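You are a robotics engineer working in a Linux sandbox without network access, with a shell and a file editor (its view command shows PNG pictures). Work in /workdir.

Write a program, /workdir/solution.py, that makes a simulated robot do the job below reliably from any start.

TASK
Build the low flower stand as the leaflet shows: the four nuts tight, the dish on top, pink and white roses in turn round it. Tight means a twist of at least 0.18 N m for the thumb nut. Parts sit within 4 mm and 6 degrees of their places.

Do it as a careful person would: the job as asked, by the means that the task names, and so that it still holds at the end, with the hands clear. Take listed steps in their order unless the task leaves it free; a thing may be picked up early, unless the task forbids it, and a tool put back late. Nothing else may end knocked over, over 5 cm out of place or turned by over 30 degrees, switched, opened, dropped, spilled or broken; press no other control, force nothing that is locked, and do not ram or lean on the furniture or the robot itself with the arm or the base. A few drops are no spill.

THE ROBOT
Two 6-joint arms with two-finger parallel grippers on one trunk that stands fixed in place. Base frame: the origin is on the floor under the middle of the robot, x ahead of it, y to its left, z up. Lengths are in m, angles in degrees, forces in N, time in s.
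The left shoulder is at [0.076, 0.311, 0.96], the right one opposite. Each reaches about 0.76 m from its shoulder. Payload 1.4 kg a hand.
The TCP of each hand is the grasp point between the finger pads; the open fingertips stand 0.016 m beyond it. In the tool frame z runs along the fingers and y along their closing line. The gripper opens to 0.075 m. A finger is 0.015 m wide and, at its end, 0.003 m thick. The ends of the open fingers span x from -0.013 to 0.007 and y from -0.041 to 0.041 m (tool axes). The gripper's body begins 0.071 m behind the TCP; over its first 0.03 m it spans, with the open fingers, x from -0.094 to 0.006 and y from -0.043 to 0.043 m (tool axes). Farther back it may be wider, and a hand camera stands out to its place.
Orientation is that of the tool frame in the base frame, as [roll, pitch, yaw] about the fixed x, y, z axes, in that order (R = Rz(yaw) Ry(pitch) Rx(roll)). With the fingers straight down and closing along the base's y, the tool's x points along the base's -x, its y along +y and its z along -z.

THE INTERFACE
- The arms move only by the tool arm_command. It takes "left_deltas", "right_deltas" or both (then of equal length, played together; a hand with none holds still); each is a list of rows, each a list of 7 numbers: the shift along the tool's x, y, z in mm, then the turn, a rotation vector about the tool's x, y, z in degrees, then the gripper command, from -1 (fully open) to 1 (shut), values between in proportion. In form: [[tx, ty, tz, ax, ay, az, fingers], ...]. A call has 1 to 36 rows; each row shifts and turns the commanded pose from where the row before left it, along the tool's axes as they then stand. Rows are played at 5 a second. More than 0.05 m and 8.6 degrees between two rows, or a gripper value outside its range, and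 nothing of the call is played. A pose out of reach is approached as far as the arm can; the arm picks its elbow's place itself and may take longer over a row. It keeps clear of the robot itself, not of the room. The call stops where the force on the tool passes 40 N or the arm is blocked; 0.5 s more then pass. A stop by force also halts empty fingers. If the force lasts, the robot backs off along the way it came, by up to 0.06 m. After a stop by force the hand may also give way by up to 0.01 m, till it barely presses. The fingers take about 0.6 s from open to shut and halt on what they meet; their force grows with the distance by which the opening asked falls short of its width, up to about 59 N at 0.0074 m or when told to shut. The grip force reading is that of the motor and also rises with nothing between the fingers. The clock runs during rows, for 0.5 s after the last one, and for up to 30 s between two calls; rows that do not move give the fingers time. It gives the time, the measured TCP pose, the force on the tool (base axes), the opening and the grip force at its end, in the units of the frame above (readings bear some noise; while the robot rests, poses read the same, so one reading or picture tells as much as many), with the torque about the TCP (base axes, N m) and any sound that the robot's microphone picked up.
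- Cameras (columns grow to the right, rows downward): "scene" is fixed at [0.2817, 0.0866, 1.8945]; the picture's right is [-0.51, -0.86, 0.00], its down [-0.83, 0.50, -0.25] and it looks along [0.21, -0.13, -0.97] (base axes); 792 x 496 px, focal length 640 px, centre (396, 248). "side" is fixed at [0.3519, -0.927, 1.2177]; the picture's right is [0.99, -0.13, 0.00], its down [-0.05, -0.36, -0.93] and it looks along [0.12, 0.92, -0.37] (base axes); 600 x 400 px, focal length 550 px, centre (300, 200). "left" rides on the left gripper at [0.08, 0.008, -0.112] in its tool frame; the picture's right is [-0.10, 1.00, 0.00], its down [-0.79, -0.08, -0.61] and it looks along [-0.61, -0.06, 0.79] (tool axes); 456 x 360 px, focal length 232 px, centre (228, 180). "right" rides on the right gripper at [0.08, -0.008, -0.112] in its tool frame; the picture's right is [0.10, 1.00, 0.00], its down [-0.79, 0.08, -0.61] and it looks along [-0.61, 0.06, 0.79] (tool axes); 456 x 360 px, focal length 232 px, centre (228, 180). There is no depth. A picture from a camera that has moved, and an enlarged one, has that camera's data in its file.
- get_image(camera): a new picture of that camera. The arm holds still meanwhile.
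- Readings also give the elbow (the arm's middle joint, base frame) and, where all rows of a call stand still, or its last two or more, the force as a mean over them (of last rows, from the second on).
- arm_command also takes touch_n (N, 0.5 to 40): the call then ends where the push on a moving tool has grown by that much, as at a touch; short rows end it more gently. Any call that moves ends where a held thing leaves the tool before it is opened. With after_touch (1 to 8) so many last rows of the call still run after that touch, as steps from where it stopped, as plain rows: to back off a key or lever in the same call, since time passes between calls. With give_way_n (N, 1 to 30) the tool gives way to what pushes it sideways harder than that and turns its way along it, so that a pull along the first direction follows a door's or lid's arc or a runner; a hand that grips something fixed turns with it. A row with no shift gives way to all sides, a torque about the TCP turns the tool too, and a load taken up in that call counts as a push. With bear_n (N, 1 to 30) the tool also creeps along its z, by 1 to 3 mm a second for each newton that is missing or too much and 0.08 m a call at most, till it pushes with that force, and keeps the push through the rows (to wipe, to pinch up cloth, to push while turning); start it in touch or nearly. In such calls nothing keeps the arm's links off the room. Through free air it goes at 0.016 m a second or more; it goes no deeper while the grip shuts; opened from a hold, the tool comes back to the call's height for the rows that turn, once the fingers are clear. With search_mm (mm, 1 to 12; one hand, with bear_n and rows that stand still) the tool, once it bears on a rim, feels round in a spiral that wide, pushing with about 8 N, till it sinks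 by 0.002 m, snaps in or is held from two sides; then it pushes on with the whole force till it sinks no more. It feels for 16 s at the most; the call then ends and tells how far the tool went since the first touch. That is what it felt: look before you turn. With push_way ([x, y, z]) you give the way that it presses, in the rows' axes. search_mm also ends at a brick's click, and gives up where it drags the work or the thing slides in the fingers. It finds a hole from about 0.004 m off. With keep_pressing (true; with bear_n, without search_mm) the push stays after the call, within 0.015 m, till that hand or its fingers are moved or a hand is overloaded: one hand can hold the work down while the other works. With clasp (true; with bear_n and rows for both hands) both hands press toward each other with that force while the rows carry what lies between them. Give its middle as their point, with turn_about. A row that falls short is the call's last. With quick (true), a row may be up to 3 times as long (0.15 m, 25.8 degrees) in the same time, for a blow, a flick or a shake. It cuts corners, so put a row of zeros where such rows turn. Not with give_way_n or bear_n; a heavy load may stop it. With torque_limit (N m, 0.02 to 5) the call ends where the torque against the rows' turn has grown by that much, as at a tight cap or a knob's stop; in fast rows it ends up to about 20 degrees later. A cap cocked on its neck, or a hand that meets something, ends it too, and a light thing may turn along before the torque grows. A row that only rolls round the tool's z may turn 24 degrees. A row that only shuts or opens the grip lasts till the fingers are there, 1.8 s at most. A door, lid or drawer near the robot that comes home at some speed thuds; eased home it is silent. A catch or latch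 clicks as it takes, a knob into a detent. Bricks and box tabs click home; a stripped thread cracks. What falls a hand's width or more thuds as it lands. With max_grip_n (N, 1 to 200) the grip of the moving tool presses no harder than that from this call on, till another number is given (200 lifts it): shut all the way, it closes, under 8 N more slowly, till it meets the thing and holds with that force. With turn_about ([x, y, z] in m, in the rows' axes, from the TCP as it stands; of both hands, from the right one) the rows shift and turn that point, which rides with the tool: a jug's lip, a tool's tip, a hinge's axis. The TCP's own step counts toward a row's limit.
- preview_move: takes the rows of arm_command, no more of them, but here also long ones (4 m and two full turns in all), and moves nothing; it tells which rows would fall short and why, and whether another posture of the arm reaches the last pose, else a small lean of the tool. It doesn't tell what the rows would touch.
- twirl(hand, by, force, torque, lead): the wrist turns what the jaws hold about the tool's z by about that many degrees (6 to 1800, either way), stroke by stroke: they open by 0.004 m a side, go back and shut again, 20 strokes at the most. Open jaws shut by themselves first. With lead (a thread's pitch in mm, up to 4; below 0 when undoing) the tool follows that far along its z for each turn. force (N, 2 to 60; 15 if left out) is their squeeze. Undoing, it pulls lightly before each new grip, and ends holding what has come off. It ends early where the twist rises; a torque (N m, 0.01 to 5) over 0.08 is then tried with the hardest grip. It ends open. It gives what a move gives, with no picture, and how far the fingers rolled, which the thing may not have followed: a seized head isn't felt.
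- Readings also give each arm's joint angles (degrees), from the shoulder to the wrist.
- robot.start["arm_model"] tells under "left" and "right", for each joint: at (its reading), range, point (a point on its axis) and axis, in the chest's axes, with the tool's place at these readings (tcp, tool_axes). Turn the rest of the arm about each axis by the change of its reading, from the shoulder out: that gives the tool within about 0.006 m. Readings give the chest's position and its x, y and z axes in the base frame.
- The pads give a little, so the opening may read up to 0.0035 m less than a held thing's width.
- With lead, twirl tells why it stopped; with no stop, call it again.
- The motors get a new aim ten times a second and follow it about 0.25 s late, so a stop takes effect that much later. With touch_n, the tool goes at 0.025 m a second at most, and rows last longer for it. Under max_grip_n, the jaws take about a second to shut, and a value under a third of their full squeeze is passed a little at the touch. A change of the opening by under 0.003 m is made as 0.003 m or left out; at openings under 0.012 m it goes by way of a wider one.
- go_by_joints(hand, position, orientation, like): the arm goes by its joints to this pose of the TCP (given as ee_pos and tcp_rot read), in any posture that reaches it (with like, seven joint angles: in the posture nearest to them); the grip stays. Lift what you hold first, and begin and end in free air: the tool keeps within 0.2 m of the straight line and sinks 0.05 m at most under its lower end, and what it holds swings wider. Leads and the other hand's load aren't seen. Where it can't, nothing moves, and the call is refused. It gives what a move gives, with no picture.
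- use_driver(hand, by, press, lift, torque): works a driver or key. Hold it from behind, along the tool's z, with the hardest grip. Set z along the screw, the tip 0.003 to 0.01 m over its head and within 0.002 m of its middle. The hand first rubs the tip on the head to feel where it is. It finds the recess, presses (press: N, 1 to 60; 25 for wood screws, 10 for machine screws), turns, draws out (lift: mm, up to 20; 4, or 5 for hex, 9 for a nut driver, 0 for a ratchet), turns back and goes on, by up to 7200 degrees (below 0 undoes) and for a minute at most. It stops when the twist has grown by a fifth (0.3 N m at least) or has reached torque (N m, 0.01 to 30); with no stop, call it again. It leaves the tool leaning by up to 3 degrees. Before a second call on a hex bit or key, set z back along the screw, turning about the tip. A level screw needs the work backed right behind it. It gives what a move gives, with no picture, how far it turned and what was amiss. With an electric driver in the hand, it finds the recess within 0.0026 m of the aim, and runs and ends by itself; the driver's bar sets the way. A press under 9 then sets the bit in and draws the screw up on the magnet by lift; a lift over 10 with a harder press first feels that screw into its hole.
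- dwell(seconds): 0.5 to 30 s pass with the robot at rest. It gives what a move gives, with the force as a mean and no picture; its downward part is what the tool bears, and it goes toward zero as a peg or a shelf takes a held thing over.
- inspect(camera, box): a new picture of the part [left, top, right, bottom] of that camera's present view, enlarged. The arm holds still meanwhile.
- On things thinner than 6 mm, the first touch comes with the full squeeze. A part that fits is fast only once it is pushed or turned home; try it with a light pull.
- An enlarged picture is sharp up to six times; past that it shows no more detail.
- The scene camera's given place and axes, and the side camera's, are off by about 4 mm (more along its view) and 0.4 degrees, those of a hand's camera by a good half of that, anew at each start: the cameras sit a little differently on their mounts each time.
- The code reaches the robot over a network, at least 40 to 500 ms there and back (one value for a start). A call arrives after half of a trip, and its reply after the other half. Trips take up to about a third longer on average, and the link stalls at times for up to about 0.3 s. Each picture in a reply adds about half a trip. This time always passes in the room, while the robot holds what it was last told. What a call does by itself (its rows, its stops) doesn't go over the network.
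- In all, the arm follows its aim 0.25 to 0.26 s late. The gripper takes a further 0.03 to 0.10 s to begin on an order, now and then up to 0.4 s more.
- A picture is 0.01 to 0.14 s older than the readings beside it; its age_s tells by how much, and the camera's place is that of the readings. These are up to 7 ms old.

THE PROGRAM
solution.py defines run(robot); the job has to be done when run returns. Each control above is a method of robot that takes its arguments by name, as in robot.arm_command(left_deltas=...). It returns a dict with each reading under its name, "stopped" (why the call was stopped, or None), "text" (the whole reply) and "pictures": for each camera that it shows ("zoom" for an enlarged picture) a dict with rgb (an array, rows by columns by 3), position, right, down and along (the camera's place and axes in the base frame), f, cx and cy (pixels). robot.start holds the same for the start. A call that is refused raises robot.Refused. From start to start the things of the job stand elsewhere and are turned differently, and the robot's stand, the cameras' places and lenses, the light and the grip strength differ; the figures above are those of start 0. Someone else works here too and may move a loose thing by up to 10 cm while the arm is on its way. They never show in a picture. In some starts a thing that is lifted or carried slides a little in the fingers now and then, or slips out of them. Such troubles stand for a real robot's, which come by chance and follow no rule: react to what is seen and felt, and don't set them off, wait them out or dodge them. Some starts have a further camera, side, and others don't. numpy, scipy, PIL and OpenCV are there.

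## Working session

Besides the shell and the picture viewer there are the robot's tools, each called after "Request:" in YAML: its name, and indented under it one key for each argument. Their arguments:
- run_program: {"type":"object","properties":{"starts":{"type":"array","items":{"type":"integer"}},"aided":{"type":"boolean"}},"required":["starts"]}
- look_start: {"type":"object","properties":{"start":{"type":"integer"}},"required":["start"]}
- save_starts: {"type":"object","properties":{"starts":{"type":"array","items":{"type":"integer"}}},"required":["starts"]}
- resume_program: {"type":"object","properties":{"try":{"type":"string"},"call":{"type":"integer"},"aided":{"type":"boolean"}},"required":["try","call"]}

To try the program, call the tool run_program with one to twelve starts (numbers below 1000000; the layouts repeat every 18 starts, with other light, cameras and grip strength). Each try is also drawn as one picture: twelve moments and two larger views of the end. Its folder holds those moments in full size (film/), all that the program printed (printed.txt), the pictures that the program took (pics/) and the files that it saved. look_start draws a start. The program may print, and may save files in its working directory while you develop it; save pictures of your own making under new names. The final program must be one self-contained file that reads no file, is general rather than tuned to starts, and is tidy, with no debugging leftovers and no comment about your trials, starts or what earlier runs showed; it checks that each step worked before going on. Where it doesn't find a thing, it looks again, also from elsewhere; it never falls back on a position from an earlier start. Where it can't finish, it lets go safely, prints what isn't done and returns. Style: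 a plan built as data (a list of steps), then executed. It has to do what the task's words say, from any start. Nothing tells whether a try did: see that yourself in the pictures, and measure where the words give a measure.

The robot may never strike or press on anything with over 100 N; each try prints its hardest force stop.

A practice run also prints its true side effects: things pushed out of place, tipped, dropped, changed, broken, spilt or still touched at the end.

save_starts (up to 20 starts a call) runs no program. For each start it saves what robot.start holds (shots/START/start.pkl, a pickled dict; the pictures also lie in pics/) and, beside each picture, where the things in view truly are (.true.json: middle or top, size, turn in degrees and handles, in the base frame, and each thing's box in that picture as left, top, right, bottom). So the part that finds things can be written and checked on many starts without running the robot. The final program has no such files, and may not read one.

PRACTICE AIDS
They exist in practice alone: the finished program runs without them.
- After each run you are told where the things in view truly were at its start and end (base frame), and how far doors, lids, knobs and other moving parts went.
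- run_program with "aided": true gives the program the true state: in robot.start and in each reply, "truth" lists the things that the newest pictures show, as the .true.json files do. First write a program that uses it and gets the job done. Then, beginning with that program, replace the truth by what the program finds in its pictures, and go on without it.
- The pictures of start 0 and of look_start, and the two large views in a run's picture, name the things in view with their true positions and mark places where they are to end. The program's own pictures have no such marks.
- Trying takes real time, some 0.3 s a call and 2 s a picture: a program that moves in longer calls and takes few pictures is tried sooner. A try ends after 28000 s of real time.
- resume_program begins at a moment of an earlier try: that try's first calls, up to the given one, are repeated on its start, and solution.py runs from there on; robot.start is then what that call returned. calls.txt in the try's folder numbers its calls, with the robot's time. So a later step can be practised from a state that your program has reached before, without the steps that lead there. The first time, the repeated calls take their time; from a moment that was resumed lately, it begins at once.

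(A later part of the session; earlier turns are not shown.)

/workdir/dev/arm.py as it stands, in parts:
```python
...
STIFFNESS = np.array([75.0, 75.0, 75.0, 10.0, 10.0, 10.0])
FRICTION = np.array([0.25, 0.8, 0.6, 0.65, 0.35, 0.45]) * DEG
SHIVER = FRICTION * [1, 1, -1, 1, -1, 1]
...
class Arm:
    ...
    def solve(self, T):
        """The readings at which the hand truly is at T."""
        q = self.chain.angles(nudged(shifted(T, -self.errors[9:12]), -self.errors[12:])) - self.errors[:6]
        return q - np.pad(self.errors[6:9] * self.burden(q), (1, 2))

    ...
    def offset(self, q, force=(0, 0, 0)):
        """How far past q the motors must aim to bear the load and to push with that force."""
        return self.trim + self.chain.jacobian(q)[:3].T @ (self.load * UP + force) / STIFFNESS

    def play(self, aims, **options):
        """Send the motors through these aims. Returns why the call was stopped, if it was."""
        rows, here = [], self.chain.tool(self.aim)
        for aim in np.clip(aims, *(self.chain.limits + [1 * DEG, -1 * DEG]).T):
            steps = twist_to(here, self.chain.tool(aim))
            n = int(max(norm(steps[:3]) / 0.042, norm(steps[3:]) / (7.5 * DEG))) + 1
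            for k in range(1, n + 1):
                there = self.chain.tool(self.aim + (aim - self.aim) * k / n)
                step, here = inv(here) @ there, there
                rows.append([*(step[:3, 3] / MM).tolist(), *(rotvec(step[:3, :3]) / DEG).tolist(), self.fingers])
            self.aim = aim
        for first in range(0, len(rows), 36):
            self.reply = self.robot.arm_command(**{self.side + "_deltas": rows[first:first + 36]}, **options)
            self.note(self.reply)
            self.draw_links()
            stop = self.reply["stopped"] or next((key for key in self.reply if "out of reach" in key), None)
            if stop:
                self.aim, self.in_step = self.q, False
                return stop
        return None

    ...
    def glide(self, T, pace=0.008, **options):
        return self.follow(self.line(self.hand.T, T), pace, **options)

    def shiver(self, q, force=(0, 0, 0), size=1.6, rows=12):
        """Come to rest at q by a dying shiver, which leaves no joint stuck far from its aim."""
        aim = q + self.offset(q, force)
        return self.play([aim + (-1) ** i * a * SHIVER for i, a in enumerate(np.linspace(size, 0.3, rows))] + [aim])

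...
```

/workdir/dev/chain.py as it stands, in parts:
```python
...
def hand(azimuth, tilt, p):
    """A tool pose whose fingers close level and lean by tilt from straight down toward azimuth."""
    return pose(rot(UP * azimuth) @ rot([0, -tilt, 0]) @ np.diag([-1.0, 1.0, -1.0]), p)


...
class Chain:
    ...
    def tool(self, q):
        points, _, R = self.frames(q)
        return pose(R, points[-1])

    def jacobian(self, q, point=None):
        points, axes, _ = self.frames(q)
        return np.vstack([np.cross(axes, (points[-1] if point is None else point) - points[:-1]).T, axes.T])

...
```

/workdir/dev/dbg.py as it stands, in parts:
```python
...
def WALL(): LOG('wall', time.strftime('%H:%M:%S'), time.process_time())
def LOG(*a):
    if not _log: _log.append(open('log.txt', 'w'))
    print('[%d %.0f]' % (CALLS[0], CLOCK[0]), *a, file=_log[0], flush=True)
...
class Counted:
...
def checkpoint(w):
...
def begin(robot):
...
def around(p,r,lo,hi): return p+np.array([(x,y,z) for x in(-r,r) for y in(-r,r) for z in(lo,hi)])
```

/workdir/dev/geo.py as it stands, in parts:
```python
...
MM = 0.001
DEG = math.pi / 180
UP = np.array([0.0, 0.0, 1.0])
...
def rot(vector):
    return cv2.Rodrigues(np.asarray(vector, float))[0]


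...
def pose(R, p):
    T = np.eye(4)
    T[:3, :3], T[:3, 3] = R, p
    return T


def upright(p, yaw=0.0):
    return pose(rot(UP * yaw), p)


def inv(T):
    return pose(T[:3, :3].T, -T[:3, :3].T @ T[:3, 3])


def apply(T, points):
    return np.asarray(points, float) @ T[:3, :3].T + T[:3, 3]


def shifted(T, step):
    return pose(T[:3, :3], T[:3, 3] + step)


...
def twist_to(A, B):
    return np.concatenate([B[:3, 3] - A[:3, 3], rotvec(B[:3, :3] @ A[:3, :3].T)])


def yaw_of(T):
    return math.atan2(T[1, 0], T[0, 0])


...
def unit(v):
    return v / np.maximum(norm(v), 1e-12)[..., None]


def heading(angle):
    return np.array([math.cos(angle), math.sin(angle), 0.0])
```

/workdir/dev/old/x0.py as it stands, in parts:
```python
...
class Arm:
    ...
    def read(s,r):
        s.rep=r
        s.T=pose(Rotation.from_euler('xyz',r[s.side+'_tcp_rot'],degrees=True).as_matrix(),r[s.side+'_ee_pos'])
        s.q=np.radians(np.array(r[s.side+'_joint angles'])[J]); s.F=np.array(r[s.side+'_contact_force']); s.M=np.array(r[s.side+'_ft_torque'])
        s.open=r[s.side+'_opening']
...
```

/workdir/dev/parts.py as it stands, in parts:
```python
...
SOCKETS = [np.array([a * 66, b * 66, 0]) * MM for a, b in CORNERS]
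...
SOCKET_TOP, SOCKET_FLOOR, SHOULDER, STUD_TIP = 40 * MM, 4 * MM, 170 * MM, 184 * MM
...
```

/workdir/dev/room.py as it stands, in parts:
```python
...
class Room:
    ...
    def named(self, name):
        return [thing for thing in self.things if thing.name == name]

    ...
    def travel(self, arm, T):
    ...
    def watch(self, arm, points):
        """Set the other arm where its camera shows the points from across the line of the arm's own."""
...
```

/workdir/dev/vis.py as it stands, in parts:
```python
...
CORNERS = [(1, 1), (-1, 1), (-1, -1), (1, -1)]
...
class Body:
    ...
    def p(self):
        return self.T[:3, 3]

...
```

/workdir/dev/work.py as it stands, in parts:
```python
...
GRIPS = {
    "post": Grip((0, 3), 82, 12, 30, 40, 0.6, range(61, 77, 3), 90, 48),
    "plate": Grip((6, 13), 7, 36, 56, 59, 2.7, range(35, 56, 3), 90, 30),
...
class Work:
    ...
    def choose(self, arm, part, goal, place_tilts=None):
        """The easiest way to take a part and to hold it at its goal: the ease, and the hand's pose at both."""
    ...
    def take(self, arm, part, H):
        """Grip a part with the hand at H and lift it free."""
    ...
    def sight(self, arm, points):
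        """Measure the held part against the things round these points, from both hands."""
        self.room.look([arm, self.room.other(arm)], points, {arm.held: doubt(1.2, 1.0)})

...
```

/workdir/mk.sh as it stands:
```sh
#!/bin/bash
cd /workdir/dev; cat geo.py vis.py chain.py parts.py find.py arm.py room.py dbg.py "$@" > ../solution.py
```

```bash
cd /workdir
cat > dev/e4.py <<'E'
def run(robot):
    robot=Counted(robot);WALL()
    w=begin(robot);room=w.room;L,R=room.arms;base=room.named('base')[0];arm=L;WALL()
    k=int(abs(base.p[0]*1e5))%4;LOG('socket',k)
    part=min([p for p in room.named('post') if p.holder is not base],key=lambda b:b.p[0])
    goal=base.T@upright(SOCKETS[k]+UP*SOCKET_FLOOR)
    e,H,H2=w.choose(arm,part,goal);LOG('ease',e,H[:3,2],H2[:3,2])
    w.take(arm,part,H);goal=upright(goal[:3,3],yaw_of(H2@part.seat))
    goal=upright(goal[:3,3],yaw_of(base.T)+round((yaw_of(goal)-yaw_of(base.T))/(math.pi/2))*math.pi/2)
    mouth=shifted(goal,UP*.036)
    room.travel(arm,shifted(mouth,UP*.015)@inv(part.seat))
    room.watch(arm,np.array([mouth[:3,3],mouth[:3,3]+UP*.05]))
    pts=around(mouth[:3,3],.02,-.02,.06)
    w.sight(arm,pts);LOG('first',twist_to(part.T,shifted(mouth,UP*.015))/U)
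    checkpoint(w);WALL()
    Q=lambda T:arm.solve(T@inv(part.seat))
    for off,how in itertools.product(((0,0),(1.2,0),(0,-1.2),(-1,1)),'AB'):
        M=shifted(mouth,np.array([*off,0])*MM);F=-3*UP
        if how=='A':
            T=shifted(M,UP*2*MM)
            arm.glide(T@inv(part.seat),.005);arm.shiver(Q(T),rows=8);LOG('above',how,off,twist_to(mouth,part.T)/U)
            qs=np.array([Q(shifted(M,r*MM*heading(i*math.pi/4))) for i,r in enumerate(np.concatenate([np.linspace(.3,1.8,18),np.linspace(1.8,0,9)]))])
            lead=FRICTION*np.tanh(np.gradient(qs,axis=0)/(.03*DEG))
            arm.play([q+arm.offset(q,F*min(1,(i+1)/3))+l*.8 for i,(q,l) in enumerate(zip(qs,lead))])
        else:
            d=mouth[:3,:3]@np.array([-1,1,0.])
            d=max((mouth[:3,:3]@np.array([a,b,0.]) for a,b in CORNERS),key=lambda v:-v@arm.hand.T[:3,2])
            def at(inside,tilt,z):
                R=rot(np.cross(UP,unit(d))*tilt*DEG)
                return pose(R@M[:3,:3],M[:3,3]+d*(6-inside)*MM+UP*z*MM-R@d*6*MM)
            T=at(2.5,8,1)
            arm.glide(T@inv(part.seat),.005);arm.shiver(Q(T),rows=8);LOG('above',how,off,twist_to(T,part.T)/U)
            qs=np.array([Q(at(2.5,8,-1))]*3+[Q(at(i,8,-1.5)) for i in np.linspace(2.5,-2,7)]+[Q(at(-2,t,-2)) for t in np.linspace(8,0,10)]+[Q(at(i,0,-3)) for i in (-1.5,-1,-.5,0)])
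            lead=FRICTION*np.tanh(np.gradient(qs,axis=0)/(.05*DEG))
            arm.play([q+arm.offset(q,F*min(1,(i+1)/3))+l*.8 for i,(q,l) in enumerate(zip(qs,lead))])
        LOG('search',twist_to(mouth,part.T)/U)
        s=part.seat
        arm.glide(shifted(mouth,UP*.012)@inv(part.seat),.005)
        w.sight(arm,pts);LOG('slid',twist_to(s,part.seat)/U)
    WALL()
E
./mk.sh work.py e4.py
```

```text
(no output)
```

Request:
run_program:
  starts: [6,7,8]

```text
start 6: the program ran to its end; ended at 186 s after 85 calls; force stops 0; side effects: frame post is still touched; picture: runs/018_start6/film.png
truly, at the start (base frame, m): gilt post middle [0.545, 0.179, 0.84], turned -82.0 degrees; gilt post middle [0.491, 0.172, 0.84], turned -82.0 degrees; gilt post middle [0.438, 0.164, 0.84], turned -82.0 degrees; gilt post middle [0.384, 0.157, 0.84], turned -82.0 degrees; gilt top plate middle [0.709, 0.259, 0.751], turned -86.0 degrees; flower dish middle [0.662, -0.231, 0.792], turned -94.0 degrees; pink silk rose middle [0.443, -0.151, 0.776], turned -74.0 degrees; white silk rose middle [0.385, -0.168, 0.776], turned -74.0 degrees; pink silk rose middle [0.459, -0.209, 0.776], turned -74.0 degrees; white silk rose middle [0.401, -0.225, 0.776], turned -74.0 degrees; pink silk rose middle [0.475, -0.267, 0.776], turned -74.0 degrees; white silk rose middle [0.418, -0.283, 0.776], turned -74.0 degrees; pink silk rose middle [0.492, -0.324, 0.776], turned -74.0 degrees; white silk rose middle [0.434, -0.341, 0.776], turned -74.0 degrees; thumb nut middle [0.426, 0.308, 0.751], turned -68.0 degrees; thumb nut middle [0.532, 0.375, 0.751], turned -59.0 degrees
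truly, at the end (base frame, m): gilt post middle [0.545, 0.179, 0.84], turned -82.0 degrees; gilt post middle [0.491, 0.172, 0.84], turned -82.0 degrees; gilt post middle [0.438, 0.164, 0.84], turned -82.0 degrees; gilt post middle [0.606, 0.066, 0.881], turned -89.0 degrees; gilt top plate middle [0.709, 0.259, 0.751], turned -86.0 degrees; flower dish middle [0.662, -0.231, 0.792], turned -94.0 degrees; pink silk rose middle [0.443, -0.151, 0.776], turned -74.0 degrees; white silk rose middle [0.385, -0.168, 0.776], turned -74.0 degrees; pink silk rose middle [0.459, -0.209, 0.776], turned -74.0 degrees; white silk rose middle [0.401, -0.225, 0.776], turned -74.0 degrees; pink silk rose middle [0.475, -0.267, 0.776], turned -74.0 degrees; white silk rose middle [0.418, -0.283, 0.776], turned -74.0 degrees; pink silk rose middle [0.492, -0.324, 0.776], turned -74.0 degrees; white silk rose middle [0.434, -0.341, 0.776], turned -74.0 degrees; thumb nut middle [0.426, 0.308, 0.751], turned -68.0 degrees; thumb nut middle [0.532, 0.375, 0.751], turned -59.0 degrees

start 7: the program ran to its end; ended at 202 s after 85 calls; force stops 0; side effects: frame post is still touched; picture: runs/018_start7/film.png
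truly, at the start (base frame, m): gilt post middle [0.68, 0.14, 0.84], turned -101.0 degrees; gilt post middle [0.627, 0.15, 0.84], turned -101.0 degrees; gilt post middle [0.574, 0.16, 0.84], turned -101.0 degrees; gilt post middle [0.521, 0.17, 0.84], turned -101.0 degrees; gilt top plate middle [0.642, 0.337, 0.751], turned -102.0 degrees; flower dish middle [0.647, -0.213, 0.792], turned -88.0 degrees; pink silk rose middle [0.513, -0.196, 0.776], turned -101.0 degrees; white silk rose middle [0.454, -0.185, 0.776], turned -101.0 degrees; pink silk rose middle [0.501, -0.255, 0.776], turned -101.0 degrees; white silk rose middle [0.442, -0.244, 0.776], turned -101.0 degrees; pink silk rose middle [0.489, -0.314, 0.776], turned -101.0 degrees; white silk rose middle [0.43, -0.302, 0.776], turned -101.0 degrees; pink silk rose middle [0.477, -0.373, 0.776], turned -101.0 degrees; white silk rose middle [0.419, -0.361, 0.776], turned -101.0 degrees; thumb nut middle [0.396, 0.231, 0.751], turned -111.0 degrees; thumb nut middle [0.417, 0.356, 0.751], turned -59.0 degrees
truly, at the end (base frame, m): gilt post middle [0.68, 0.14, 0.84], turned -101.0 degrees; gilt post middle [0.627, 0.15, 0.84], turned -101.0 degrees; gilt post middle [0.574, 0.16, 0.84], turned -101.0 degrees; gilt post middle [0.473, -0.066, 0.885], turned -89.0 degrees; gilt top plate middle [0.642, 0.337, 0.751], turned -102.0 degrees; flower dish middle [0.647, -0.213, 0.792], turned -88.0 degrees; pink silk rose middle [0.513, -0.196, 0.776], turned -101.0 degrees; white silk rose middle [0.454, -0.185, 0.776], turned -101.0 degrees; pink silk rose middle [0.501, -0.255, 0.776], turned -101.0 degrees; white silk rose middle [0.442, -0.244, 0.776], turned -101.0 degrees; pink silk rose middle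 [0.489, -0.314, 0.776], turned -101.0 degrees; white silk rose middle [0.43, -0.302, 0.776], turned -101.0 degrees; pink silk rose middle [0.477, -0.373, 0.776], turned -101.0 degrees; white silk rose middle [0.419, -0.361, 0.776], turned -101.0 degrees; thumb nut middle [0.396, 0.231, 0.751], turned -111.0 degrees; thumb nut middle [0.417, 0.356, 0.751], turned -59.0 degrees

start 8: the program ran to its end; ended at 185 s after 83 calls; force stops 0; side effects: frame post is still touched; picture: runs/018_start8/film.png
truly, at the start (base frame, m): gilt post middle [0.62, 0.134, 0.84], turned -98.0 degrees; gilt post middle [0.567, 0.141, 0.84], turned -98.0 degrees; gilt post middle [0.513, 0.148, 0.84], turned -98.0 degrees; gilt post middle [0.46, 0.156, 0.84], turned -98.0 degrees; gilt top plate middle [0.649, 0.316, 0.751], turned -89.0 degrees; flower dish middle [0.635, -0.187, 0.792], turned -93.0 degrees; pink silk rose middle [0.508, -0.174, 0.776], turned -106.0 degrees; white silk rose middle [0.45, -0.157, 0.776], turned -106.0 degrees; pink silk rose middle [0.491, -0.232, 0.776], turned -106.0 degrees; white silk rose middle [0.434, -0.215, 0.776], turned -106.0 degrees; pink silk rose middle [0.474, -0.289, 0.776], turned -106.0 degrees; white silk rose middle [0.417, -0.273, 0.776], turned -106.0 degrees; pink silk rose middle [0.458, -0.347, 0.776], turned -106.0 degrees; white silk rose middle [0.4, -0.33, 0.776], turned -106.0 degrees; thumb nut middle [0.366, 0.313, 0.751], turned -83.0 degrees; thumb nut middle [0.446, 0.32, 0.751], turned -118.0 degrees
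truly, at the end (base frame, m): gilt post middle [0.62, 0.134, 0.84], turned -98.0 degrees; gilt post middle [0.567, 0.141, 0.84], turned -98.0 degrees; gilt post middle [0.513, 0.148, 0.84], turned -98.0 degrees; gilt post middle [0.473, -0.065, 0.884], turned -89.0 degrees; gilt top plate middle [0.649, 0.316, 0.751], turned -89.0 degrees; flower dish middle [0.635, -0.187, 0.792], turned -93.0 degrees; pink silk rose middle [0.508, -0.174, 0.776], turned -106.0 degrees; white silk rose middle [0.45, -0.157, 0.776], turned -106.0 degrees; pink silk rose middle [0.491, -0.232, 0.776], turned -106.0 degrees; white silk rose middle [0.434, -0.215, 0.776], turned -106.0 degrees; pink silk rose middle [0.474, -0.289, 0.776], turned -106.0 degrees; white silk rose middle [0.417, -0.273, 0.776], turned -106.0 degrees; pink silk rose middle [0.458, -0.347, 0.776], turned -106.0 degrees; white silk rose middle [0.4, -0.33, 0.776], turned -106.0 degrees; thumb nut middle [0.366, 0.313, 0.751], turned -83.0 degrees; thumb nut middle [0.446, 0.32, 0.751], turned -118.0 degrees
```

```bash
cd /workdir; for d in runs/018*; do echo $d; grep -e socket -e '!!' -e above -e search -e slid -e text $d/log.txt | cut -c1-200 | sed 's/^\[[0-9 ]*\] //' | awk '/above/{printf "\n"} {printf "%s ",$0}' | tr -s ' '; echo; done
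```

```text
runs/018_start6
socket 0 
above A (0, 0) [-0.61 0.31 1.67 0.11 0.16 -0.08] search [-1.19 -0.18 -0.21 0.11 0.17 -0.38] slid [ 0.17 0.17 -0.67 -0.17 0.27 -0.03] 
above B (0, 0) [ 0.84 1.85 -0.53 -0.18 -0.05 0.1 ] search [ 0.6 3.67 -1.62 1.04 -0.17 -0.09] slid [ 0.05 0.06 -0.34 0.08 0.08 0.08] 
above A (1.2, 0) [ 1.14 -0.23 0.72 0.12 0.02 -0.05] search [-2.3 -0.63 -8.96 0.07 0.83 -0.45] slid [-0.34 -0.33 0.47 0.07 -0.4 -0.36] 
above B (1.2, 0) [ 0.35 1.69 -1.43 -0.08 0.09 0. ] search [ 1.9 4.02 -1.8 1.13 -0.37 0.33] slid [ 0.04 0.12 0.04 -0.08 -0.06 0.06] 
above A (0, -1.2) [-0.58 -2.05 -0. 0.02 0.15 -0.23] search [-1.27 -1.65 -1.67 0.01 0.15 -0.23] slid [ 0.02 -0.01 -0.15 0.32 0.03 0.2 ] 
above B (0, -1.2) [ 0.02 1.26 -1.03 -0.06 0.04 -0.04] search [ 0.24 2.66 -1.8 1.06 -0.19 0.31] slid [ 0.11 0.1 -0.18 -0.11 0.14 -0.02] 
above A (-1, 1) [-0.96 0.95 1.3 0.01 0.01 -0.15] search [-2.72 1.59 -1.83 0.29 0.26 -0.43] slid [ 0.08 -0.07 -0.17 -0.04 0.23 -0.06] 
above B (-1, 1) [-0.15 0.23 -1.54 -0.05 -0.03 -0.25] search [-0.24 3.87 -2.12 0.98 -0.25 0.21] slid [ 0.04 0.03 -0.06 -0.07 0.04 -0.02] 
runs/018_start7
socket 2 
above A (0, 0) [-0.06 -1.55 3.62 -0.39 -0.06 0.07] search [-2.5 -0.54 -0.07 0.19 0.32 -0.18] slid [ 0.01 0.1 -0.09 0.24 -0.07 0.21] 
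above B (0, 0) [-0.12 1.93 1.24 0.19 0.1 0.13] search [ 0.02 4.6 -0.86 1.3 -0.5 0.44] slid [ 0.01 0.12 -0.05 0.05 0.02 0.11] 
above A (1.2, 0) [ 0.72 -0.51 3.85 -0.19 -0.04 0.13] search [-2.16 1.32 -0.99 0.38 0.44 -0.11] slid [ 0.44 0. 0.25 0.14 -0.05 0.07] 
above B (1.2, 0) [ 0.42 -0.68 3.66 -0.33 -0.25 0.14] search [-0.67 3.63 -1.61 1.41 -0.23 0.2 ] slid [-0.44 0.05 -0.18 -0.28 0.04 -0.12] 
above A (0, -1.2) [-0.92 -2.26 3.12 -0.2 -0.1 0.13] search [-3.99 -0.23 -1.36 0.4 0.69 -0.12] slid [ 0. -0.04 0.03 0.04 -0.04 -0.01] 
above B (0, -1.2) [ 0.31 -0.86 2.78 -0.48 -0.08 0.04] search [-1.75 2.45 -1.04 1.46 -0.48 0.35] slid [ 0. 0. -0.1 -0.09 -0.02 -0.04] 
above A (-1, 1) [-3.11 -0.75 4.03 -0.18 0.01 -0.02] search [-6.78 1.08 -1.31 0.47 0.58 -0.28] slid [ 0.01 0. 0.02 -0.04 0.03 -0.04] 
above B (-1, 1) [-1.43 0.05 1.65 -0.13 0.03 0.08] search [-2.31 4.94 -1.17 1.14 -0.25 0.46] slid [0. 0.02 0. 0.03 0.02 0.02] 
runs/018_start8
socket 2 
above A (0, 0) [-0.54 0.26 1.31 -0.1 0.11 -0.09] search [-1.63 0.29 -0.06 0.35 0.3 -0.19] slid [-0.03 0.07 -0.25 0.17 0.11 0.16] 
above B (0, 0) [-0.65 0.14 -0.75 0.03 0.12 0.09] search [ 1.04 4.03 -0.96 0.91 -0.51 0.52] slid [ 0.07 0.12 0.22 -0.09 0.05 0.03] 
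above A (1.2, 0) [0.16 0.62 1.07 0.03 0.25 0.02] search [-1.68 1.35 -0.99 0.27 0.34 -0.24] slid [ 0.94 0.03 0.82 -0.01 -0.17 0.03] 
above B (1.2, 0) [-1.85 2.04 -1.6 0.31 0.25 0.09] search [ 1.59 4.21 -1. 1.12 -0.53 0.52] slid [ 0.02 0.07 -0.45 -0.04 -0. 0.05] 
above A (0, -1.2) [-1.51 0.61 1.17 0.03 0.13 0.1 ] search [-2.64 -0.01 -8.03 -0.17 0.54 0.16] slid [-0.11 -0.1 0.6 0.1 -0.07 -0. ] 
above B (0, -1.2) [-1. 1.46 -1.32 0.1 0.19 0.09] search [ 0.08 3.97 -1.51 1.27 -0.66 0.52] slid [ 0.07 0.11 -0.13 -0.06 0.03 0.04] 
above A (-1, 1) [-1.23 1.61 0.53 -0.21 0.04 0.01] search [-1.77 1.68 -0.36 0.03 0.15 0.06] slid [-0.04 -0.02 0. 0.01 0.01 -0.01] 
above B (-1, 1) [-1.45 1.51 -0.58 0.03 0.35 -0. ] search [-0.18 5.06 -1.03 0.96 -0.43 0.25] slid [ 0.11 0.08 -0.16 -0.07 0.09 0.05] 
```

```bash
cd /workdir
python3 - <<'E'
s=open('dev/arm.py').read()
s=s.replace('''    def play(self''','''    def bear(self, steps, point, dither=1.0, **options):
        """Go through (hand pose, force) steps, pushing at a point of the tool frame and shivering against the friction."""
        aims = []
        for i, (T, force) in enumerate(steps):
            q = self.solve(T)
            J = self.chain.jacobian(q, apply(self.chain.tool(q), point))
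            aims.append(q + self.offset(q) + 1.1 * J[:3].T @ force / STIFFNESS + (-1) ** i * dither * SHIVER)
        return self.play(aims, **options)

    def play(self''')
open('dev/arm.py','w').write(s)
s=open('dev/work.py').read()
s=s.replace("82, 12, 30, 40,","82, 12, 30, 59,")
open('dev/work.py','w').write(s)
s=open('dev/e4.py').read()
a=s.index("    for off,how");
s=s[:a]+'''    for off,(fl,fd) in itertools.product(((0,0),(1.2,0),(0,-1.2),(-1,1)),((1.2,1.5),(2.0,1.5))):
        M=shifted(mouth,np.array([*off,0])*MM)
        d=max((mouth[:3,:3]@np.array([a,b,0.]) for a,b in CORNERS),key=lambda v:-v@arm.hand.T[:3,2])
        def at(inside,tilt,z):
            R=rot(np.cross(UP,unit(d))*tilt*DEG)
            return pose(R@M[:3,:3],M[:3,3]+d*(6-inside)*MM+UP*z*MM-R@d*6*MM)@inv(part.seat)
        T=at(3,10,2)
        arm.glide(T,.005);arm.shiver(arm.solve(T),rows=8);LOG('above',fl,off,twist_to(T@part.seat,part.T)/U)
        foot=part.seat[:3,3]
        arm.bear([(at(3,10,-1),-UP*fd*s) for s in (.3,.6,1,1,1)]+[(at(3-3*s,10,-2),-UP*fd+d*fl*s) for s in (.2,.4,.6,.8,1,1,1,1)],foot)
        LOG('corner',twist_to(at(0,10,0)@part.seat,part.T)[:3]/MM)
        arm.bear([(at(0,10*(1-s),-3),-UP*(fd+s)+d*fl*(1-.4*s)) for s in np.linspace(.1,1,10)]+[(at(0,0,-5),-UP*(fd+1)+d*fl*.6*s) for s in (.7,.4,0,0,0)],foot)
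        LOG('search',twist_to(mouth,part.T)/U)
        s=part.seat
        arm.glide(shifted(mouth,UP*.012)@inv(part.seat),.005)
        w.sight(arm,pts);LOG('slid',twist_to(s,part.seat)[3:]/DEG)
    WALL()
'''
open('dev/e4.py','w').write(s)
E
./mk.sh work.py e4.py
```

```text
(no output)
```

Request:
run_program:
  starts: [6,7]

```text
start 6: the program ran to its end; ended at 200 s after 91 calls; force stops 0; side effects: frame post is still touched; picture: runs/019_start6/film.png
truly, at the start (base frame, m): gilt post middle [0.545, 0.179, 0.84], turned -82.0 degrees; gilt post middle [0.491, 0.172, 0.84], turned -82.0 degrees; gilt post middle [0.438, 0.164, 0.84], turned -82.0 degrees; gilt post middle [0.384, 0.157, 0.84], turned -82.0 degrees; gilt top plate middle [0.709, 0.259, 0.751], turned -86.0 degrees; flower dish middle [0.662, -0.231, 0.792], turned -94.0 degrees; pink silk rose middle [0.443, -0.151, 0.776], turned -74.0 degrees; white silk rose middle [0.385, -0.168, 0.776], turned -74.0 degrees; pink silk rose middle [0.459, -0.209, 0.776], turned -74.0 degrees; white silk rose middle [0.401, -0.225, 0.776], turned -74.0 degrees; pink silk rose middle [0.475, -0.267, 0.776], turned -74.0 degrees; white silk rose middle [0.418, -0.283, 0.776], turned -74.0 degrees; pink silk rose middle [0.492, -0.324, 0.776], turned -74.0 degrees; white silk rose middle [0.434, -0.341, 0.776], turned -74.0 degrees; thumb nut middle [0.426, 0.308, 0.751], turned -68.0 degrees; thumb nut middle [0.532, 0.375, 0.751], turned -59.0 degrees
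truly, at the end (base frame, m): gilt post middle [0.545, 0.179, 0.84], turned -82.0 degrees; gilt post middle [0.491, 0.172, 0.84], turned -82.0 degrees; gilt post middle [0.438, 0.164, 0.84], turned -82.0 degrees; gilt post middle [0.606, 0.066, 0.881], turned -89.0 degrees; gilt top plate middle [0.709, 0.259, 0.751], turned -86.0 degrees; flower dish middle [0.662, -0.231, 0.792], turned -94.0 degrees; pink silk rose middle [0.443, -0.151, 0.776], turned -74.0 degrees; white silk rose middle [0.385, -0.168, 0.776], turned -74.0 degrees; pink silk rose middle [0.459, -0.209, 0.776], turned -74.0 degrees; white silk rose middle [0.401, -0.225, 0.776], turned -74.0 degrees; pink silk rose middle [0.475, -0.267, 0.776], turned -74.0 degrees; white silk rose middle [0.418, -0.283, 0.776], turned -74.0 degrees; pink silk rose middle [0.492, -0.324, 0.776], turned -74.0 degrees; white silk rose middle [0.434, -0.341, 0.776], turned -74.0 degrees; thumb nut middle [0.426, 0.308, 0.751], turned -68.0 degrees; thumb nut middle [0.532, 0.375, 0.751], turned -59.0 degrees

start 7: the program ran to its end; ended at 220 s after 91 calls; force stops 0; side effects: frame post is still touched; picture: runs/019_start7/film.png
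truly, at the start (base frame, m): gilt post middle [0.68, 0.14, 0.84], turned -101.0 degrees; gilt post middle [0.627, 0.15, 0.84], turned -101.0 degrees; gilt post middle [0.574, 0.16, 0.84], turned -101.0 degrees; gilt post middle [0.521, 0.17, 0.84], turned -101.0 degrees; gilt top plate middle [0.642, 0.337, 0.751], turned -102.0 degrees; flower dish middle [0.647, -0.213, 0.792], turned -88.0 degrees; pink silk rose middle [0.513, -0.196, 0.776], turned -101.0 degrees; white silk rose middle [0.454, -0.185, 0.776], turned -101.0 degrees; pink silk rose middle [0.501, -0.255, 0.776], turned -101.0 degrees; white silk rose middle [0.442, -0.244, 0.776], turned -101.0 degrees; pink silk rose middle [0.489, -0.314, 0.776], turned -101.0 degrees; white silk rose middle [0.43, -0.302, 0.776], turned -101.0 degrees; pink silk rose middle [0.477, -0.373, 0.776], turned -101.0 degrees; white silk rose middle [0.419, -0.361, 0.776], turned -101.0 degrees; thumb nut middle [0.396, 0.231, 0.751], turned -111.0 degrees; thumb nut middle [0.417, 0.356, 0.751], turned -59.0 degrees
truly, at the end (base frame, m): gilt post middle [0.68, 0.14, 0.84], turned -101.0 degrees; gilt post middle [0.627, 0.15, 0.84], turned -101.0 degrees; gilt post middle [0.574, 0.16, 0.84], turned -101.0 degrees; gilt post middle [0.476, -0.066, 0.882], turned -89.0 degrees; gilt top plate middle [0.642, 0.337, 0.751], turned -102.0 degrees; flower dish middle [0.647, -0.213, 0.792], turned -88.0 degrees; pink silk rose middle [0.513, -0.196, 0.776], turned -101.0 degrees; white silk rose middle [0.454, -0.185, 0.776], turned -101.0 degrees; pink silk rose middle [0.501, -0.255, 0.776], turned -101.0 degrees; white silk rose middle [0.442, -0.244, 0.776], turned -101.0 degrees; pink silk rose middle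 [0.489, -0.314, 0.776], turned -101.0 degrees; white silk rose middle [0.43, -0.302, 0.776], turned -101.0 degrees; pink silk rose middle [0.477, -0.373, 0.776], turned -101.0 degrees; white silk rose middle [0.419, -0.361, 0.776], turned -101.0 degrees; thumb nut middle [0.396, 0.231, 0.751], turned -111.0 degrees; thumb nut middle [0.417, 0.356, 0.751], turned -59.0 degrees
```

```bash
cd /workdir; for d in runs/019*; do echo $d; grep -e socket -e '!!' -e above -e search -e slid -e text -e corner $d/log.txt | cut -c1-200 | sed 's/^\[[0-9 ]*\] //' | awk '/above/{printf "\n"} {printf "%s ",$0}' | tr -s ' '; echo; done
```

```text
runs/019_start6
socket 0 
above 1.2 (0, 0) [-0.57 1.09 -2.56 0.12 0.23 -0.03] corner [-0.07 1.85 -4.99] search [ -1.37 0.84 -13.92 -0.59 1.04 -0.2 ] slid [ 0.22 -0.39 -0.25] 
above 2.0 (0, 0) [-0.1 1.09 0.38 0.18 0.21 0.01] corner [-3.05 -4.39 -2.92] search [-1.15 1.4 -8.54 0.23 0.45 -0.14] slid [-0.1 -0.07 0.09] 
above 1.2 (1.2, 0) [-2.23 2.09 -1.66 0.33 0.49 0.07] corner [-3.96 -3.41 -2.83] search [ -1.21 1.54 -10.15 0.3 0.51 -0.28] slid [ 0.01 -0.13 0.03] 
above 2.0 (1.2, 0) [ 0.28 1.57 -0.56 0.07 0.09 0.06] corner [-1.52 -4.05 -2.85] search [ -1.54 1.41 -10.22 0.18 0.77 -0.29] slid [-0.02 -0.1 0.06] 
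above 1.2 (0, -1.2) [-1. 0.52 -0.71 0.01 0.08 -0.01] corner [-1.9 -1.05 -6.26] search [ -1.35 0.82 -11.7 0.15 0.63 -0.17] slid [ 0.06 -0.13 -0.01] 
above 2.0 (0, -1.2) [-0.64 0.7 -1.74 0.09 0.32 0.02] corner [-2.33 -2.21 -4.74] search [ -1.68 0.77 -10.35 0.41 0.51 -0.2 ] slid [-0.03 -0.01 0.04] 
above 1.2 (-1, 1) [-1.11 2.16 -1.29 0.24 0.4 0.01] corner [-2.68 -4.77 -2.61] search [ -1.35 2. -10.28 0.17 0.36 -0.32] slid [-0.01 0.04 -0.01] 
above 2.0 (-1, 1) [-1.1 1.21 -1.23 0.13 0.27 0.05] corner [-2.62 -5.43 -2.7 ] search [-1.13 1.61 -8.16 0.16 0.21 -0.29] slid [-0.02 -0.13 -0.01] 
runs/019_start7
socket 2 
above 1.2 (0, 0) [ 0.51 0.24 -0.87 0.09 -0.08 0.06] corner [ 2.3 0.79 -1.95] search [ -1.41 -0.06 -11.85 -0.27 0.43 0.12] slid [ 0.22 0.04 -0. ] 
above 2.0 (0, 0) [-0.6 -0.11 -1.11 0.16 0.12 0.09] corner [-3.07 -3.49 -3.8 ] search [ -1.55 0.09 -15.8 0.21 0.67 -0.12] slid [ 0.18 -0.13 0.17] 
above 1.2 (1.2, 0) [ 0.25 0.2 -0.85 0.05 -0.01 0.08] corner [-3.05 -1.61 -5.25] search [ -0.53 0.74 -17.12 0.31 0.74 0.03] slid [0.02 0.02 0.02] 
above 2.0 (1.2, 0) [-0.03 -0.13 -1.93 0.12 0.2 0. ] corner [-3.73 -3.52 -2.19] search [ -0.01 1.44 -16.61 0.3 0.85 -0.07] slid [ 0.03 -0.04 0.06] 
above 1.2 (0, -1.2) [-0.7 0.38 -1.96 0.18 0.27 -0.02] corner [-2.09 -0.49 -3.83] search [ -1.2 0.47 -16.74 0.52 0.8 -0.15] slid [ 0.05 -0.02 -0.02] 
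above 2.0 (0, -1.2) [-0.02 0.05 -1.45 0.05 0.27 0.01] corner [-2.68 -1.78 -3.64] search [ -0.43 1.35 -16.47 0.64 0.86 0.05] slid [-0.02 -0.12 0.02] 
above 1.2 (-1, 1) [ 0.75 0.38 -0.32 0.17 0.12 0.01] corner [-1.25 -3.03 -2.17] search [ -0.75 0.82 -16.31 0.11 0.56 0.01] slid [-0.07 0.02 -0.07] 
above 2.0 (-1, 1) [-0.42 0.22 -2.62 0.28 0.36 -0.02] corner [-1.57 -3.87 -3.87] search [ -0.3 1.67 -16.28 0.15 0.66 -0.01] slid [ 0.09 -0.1 0.07] 
```

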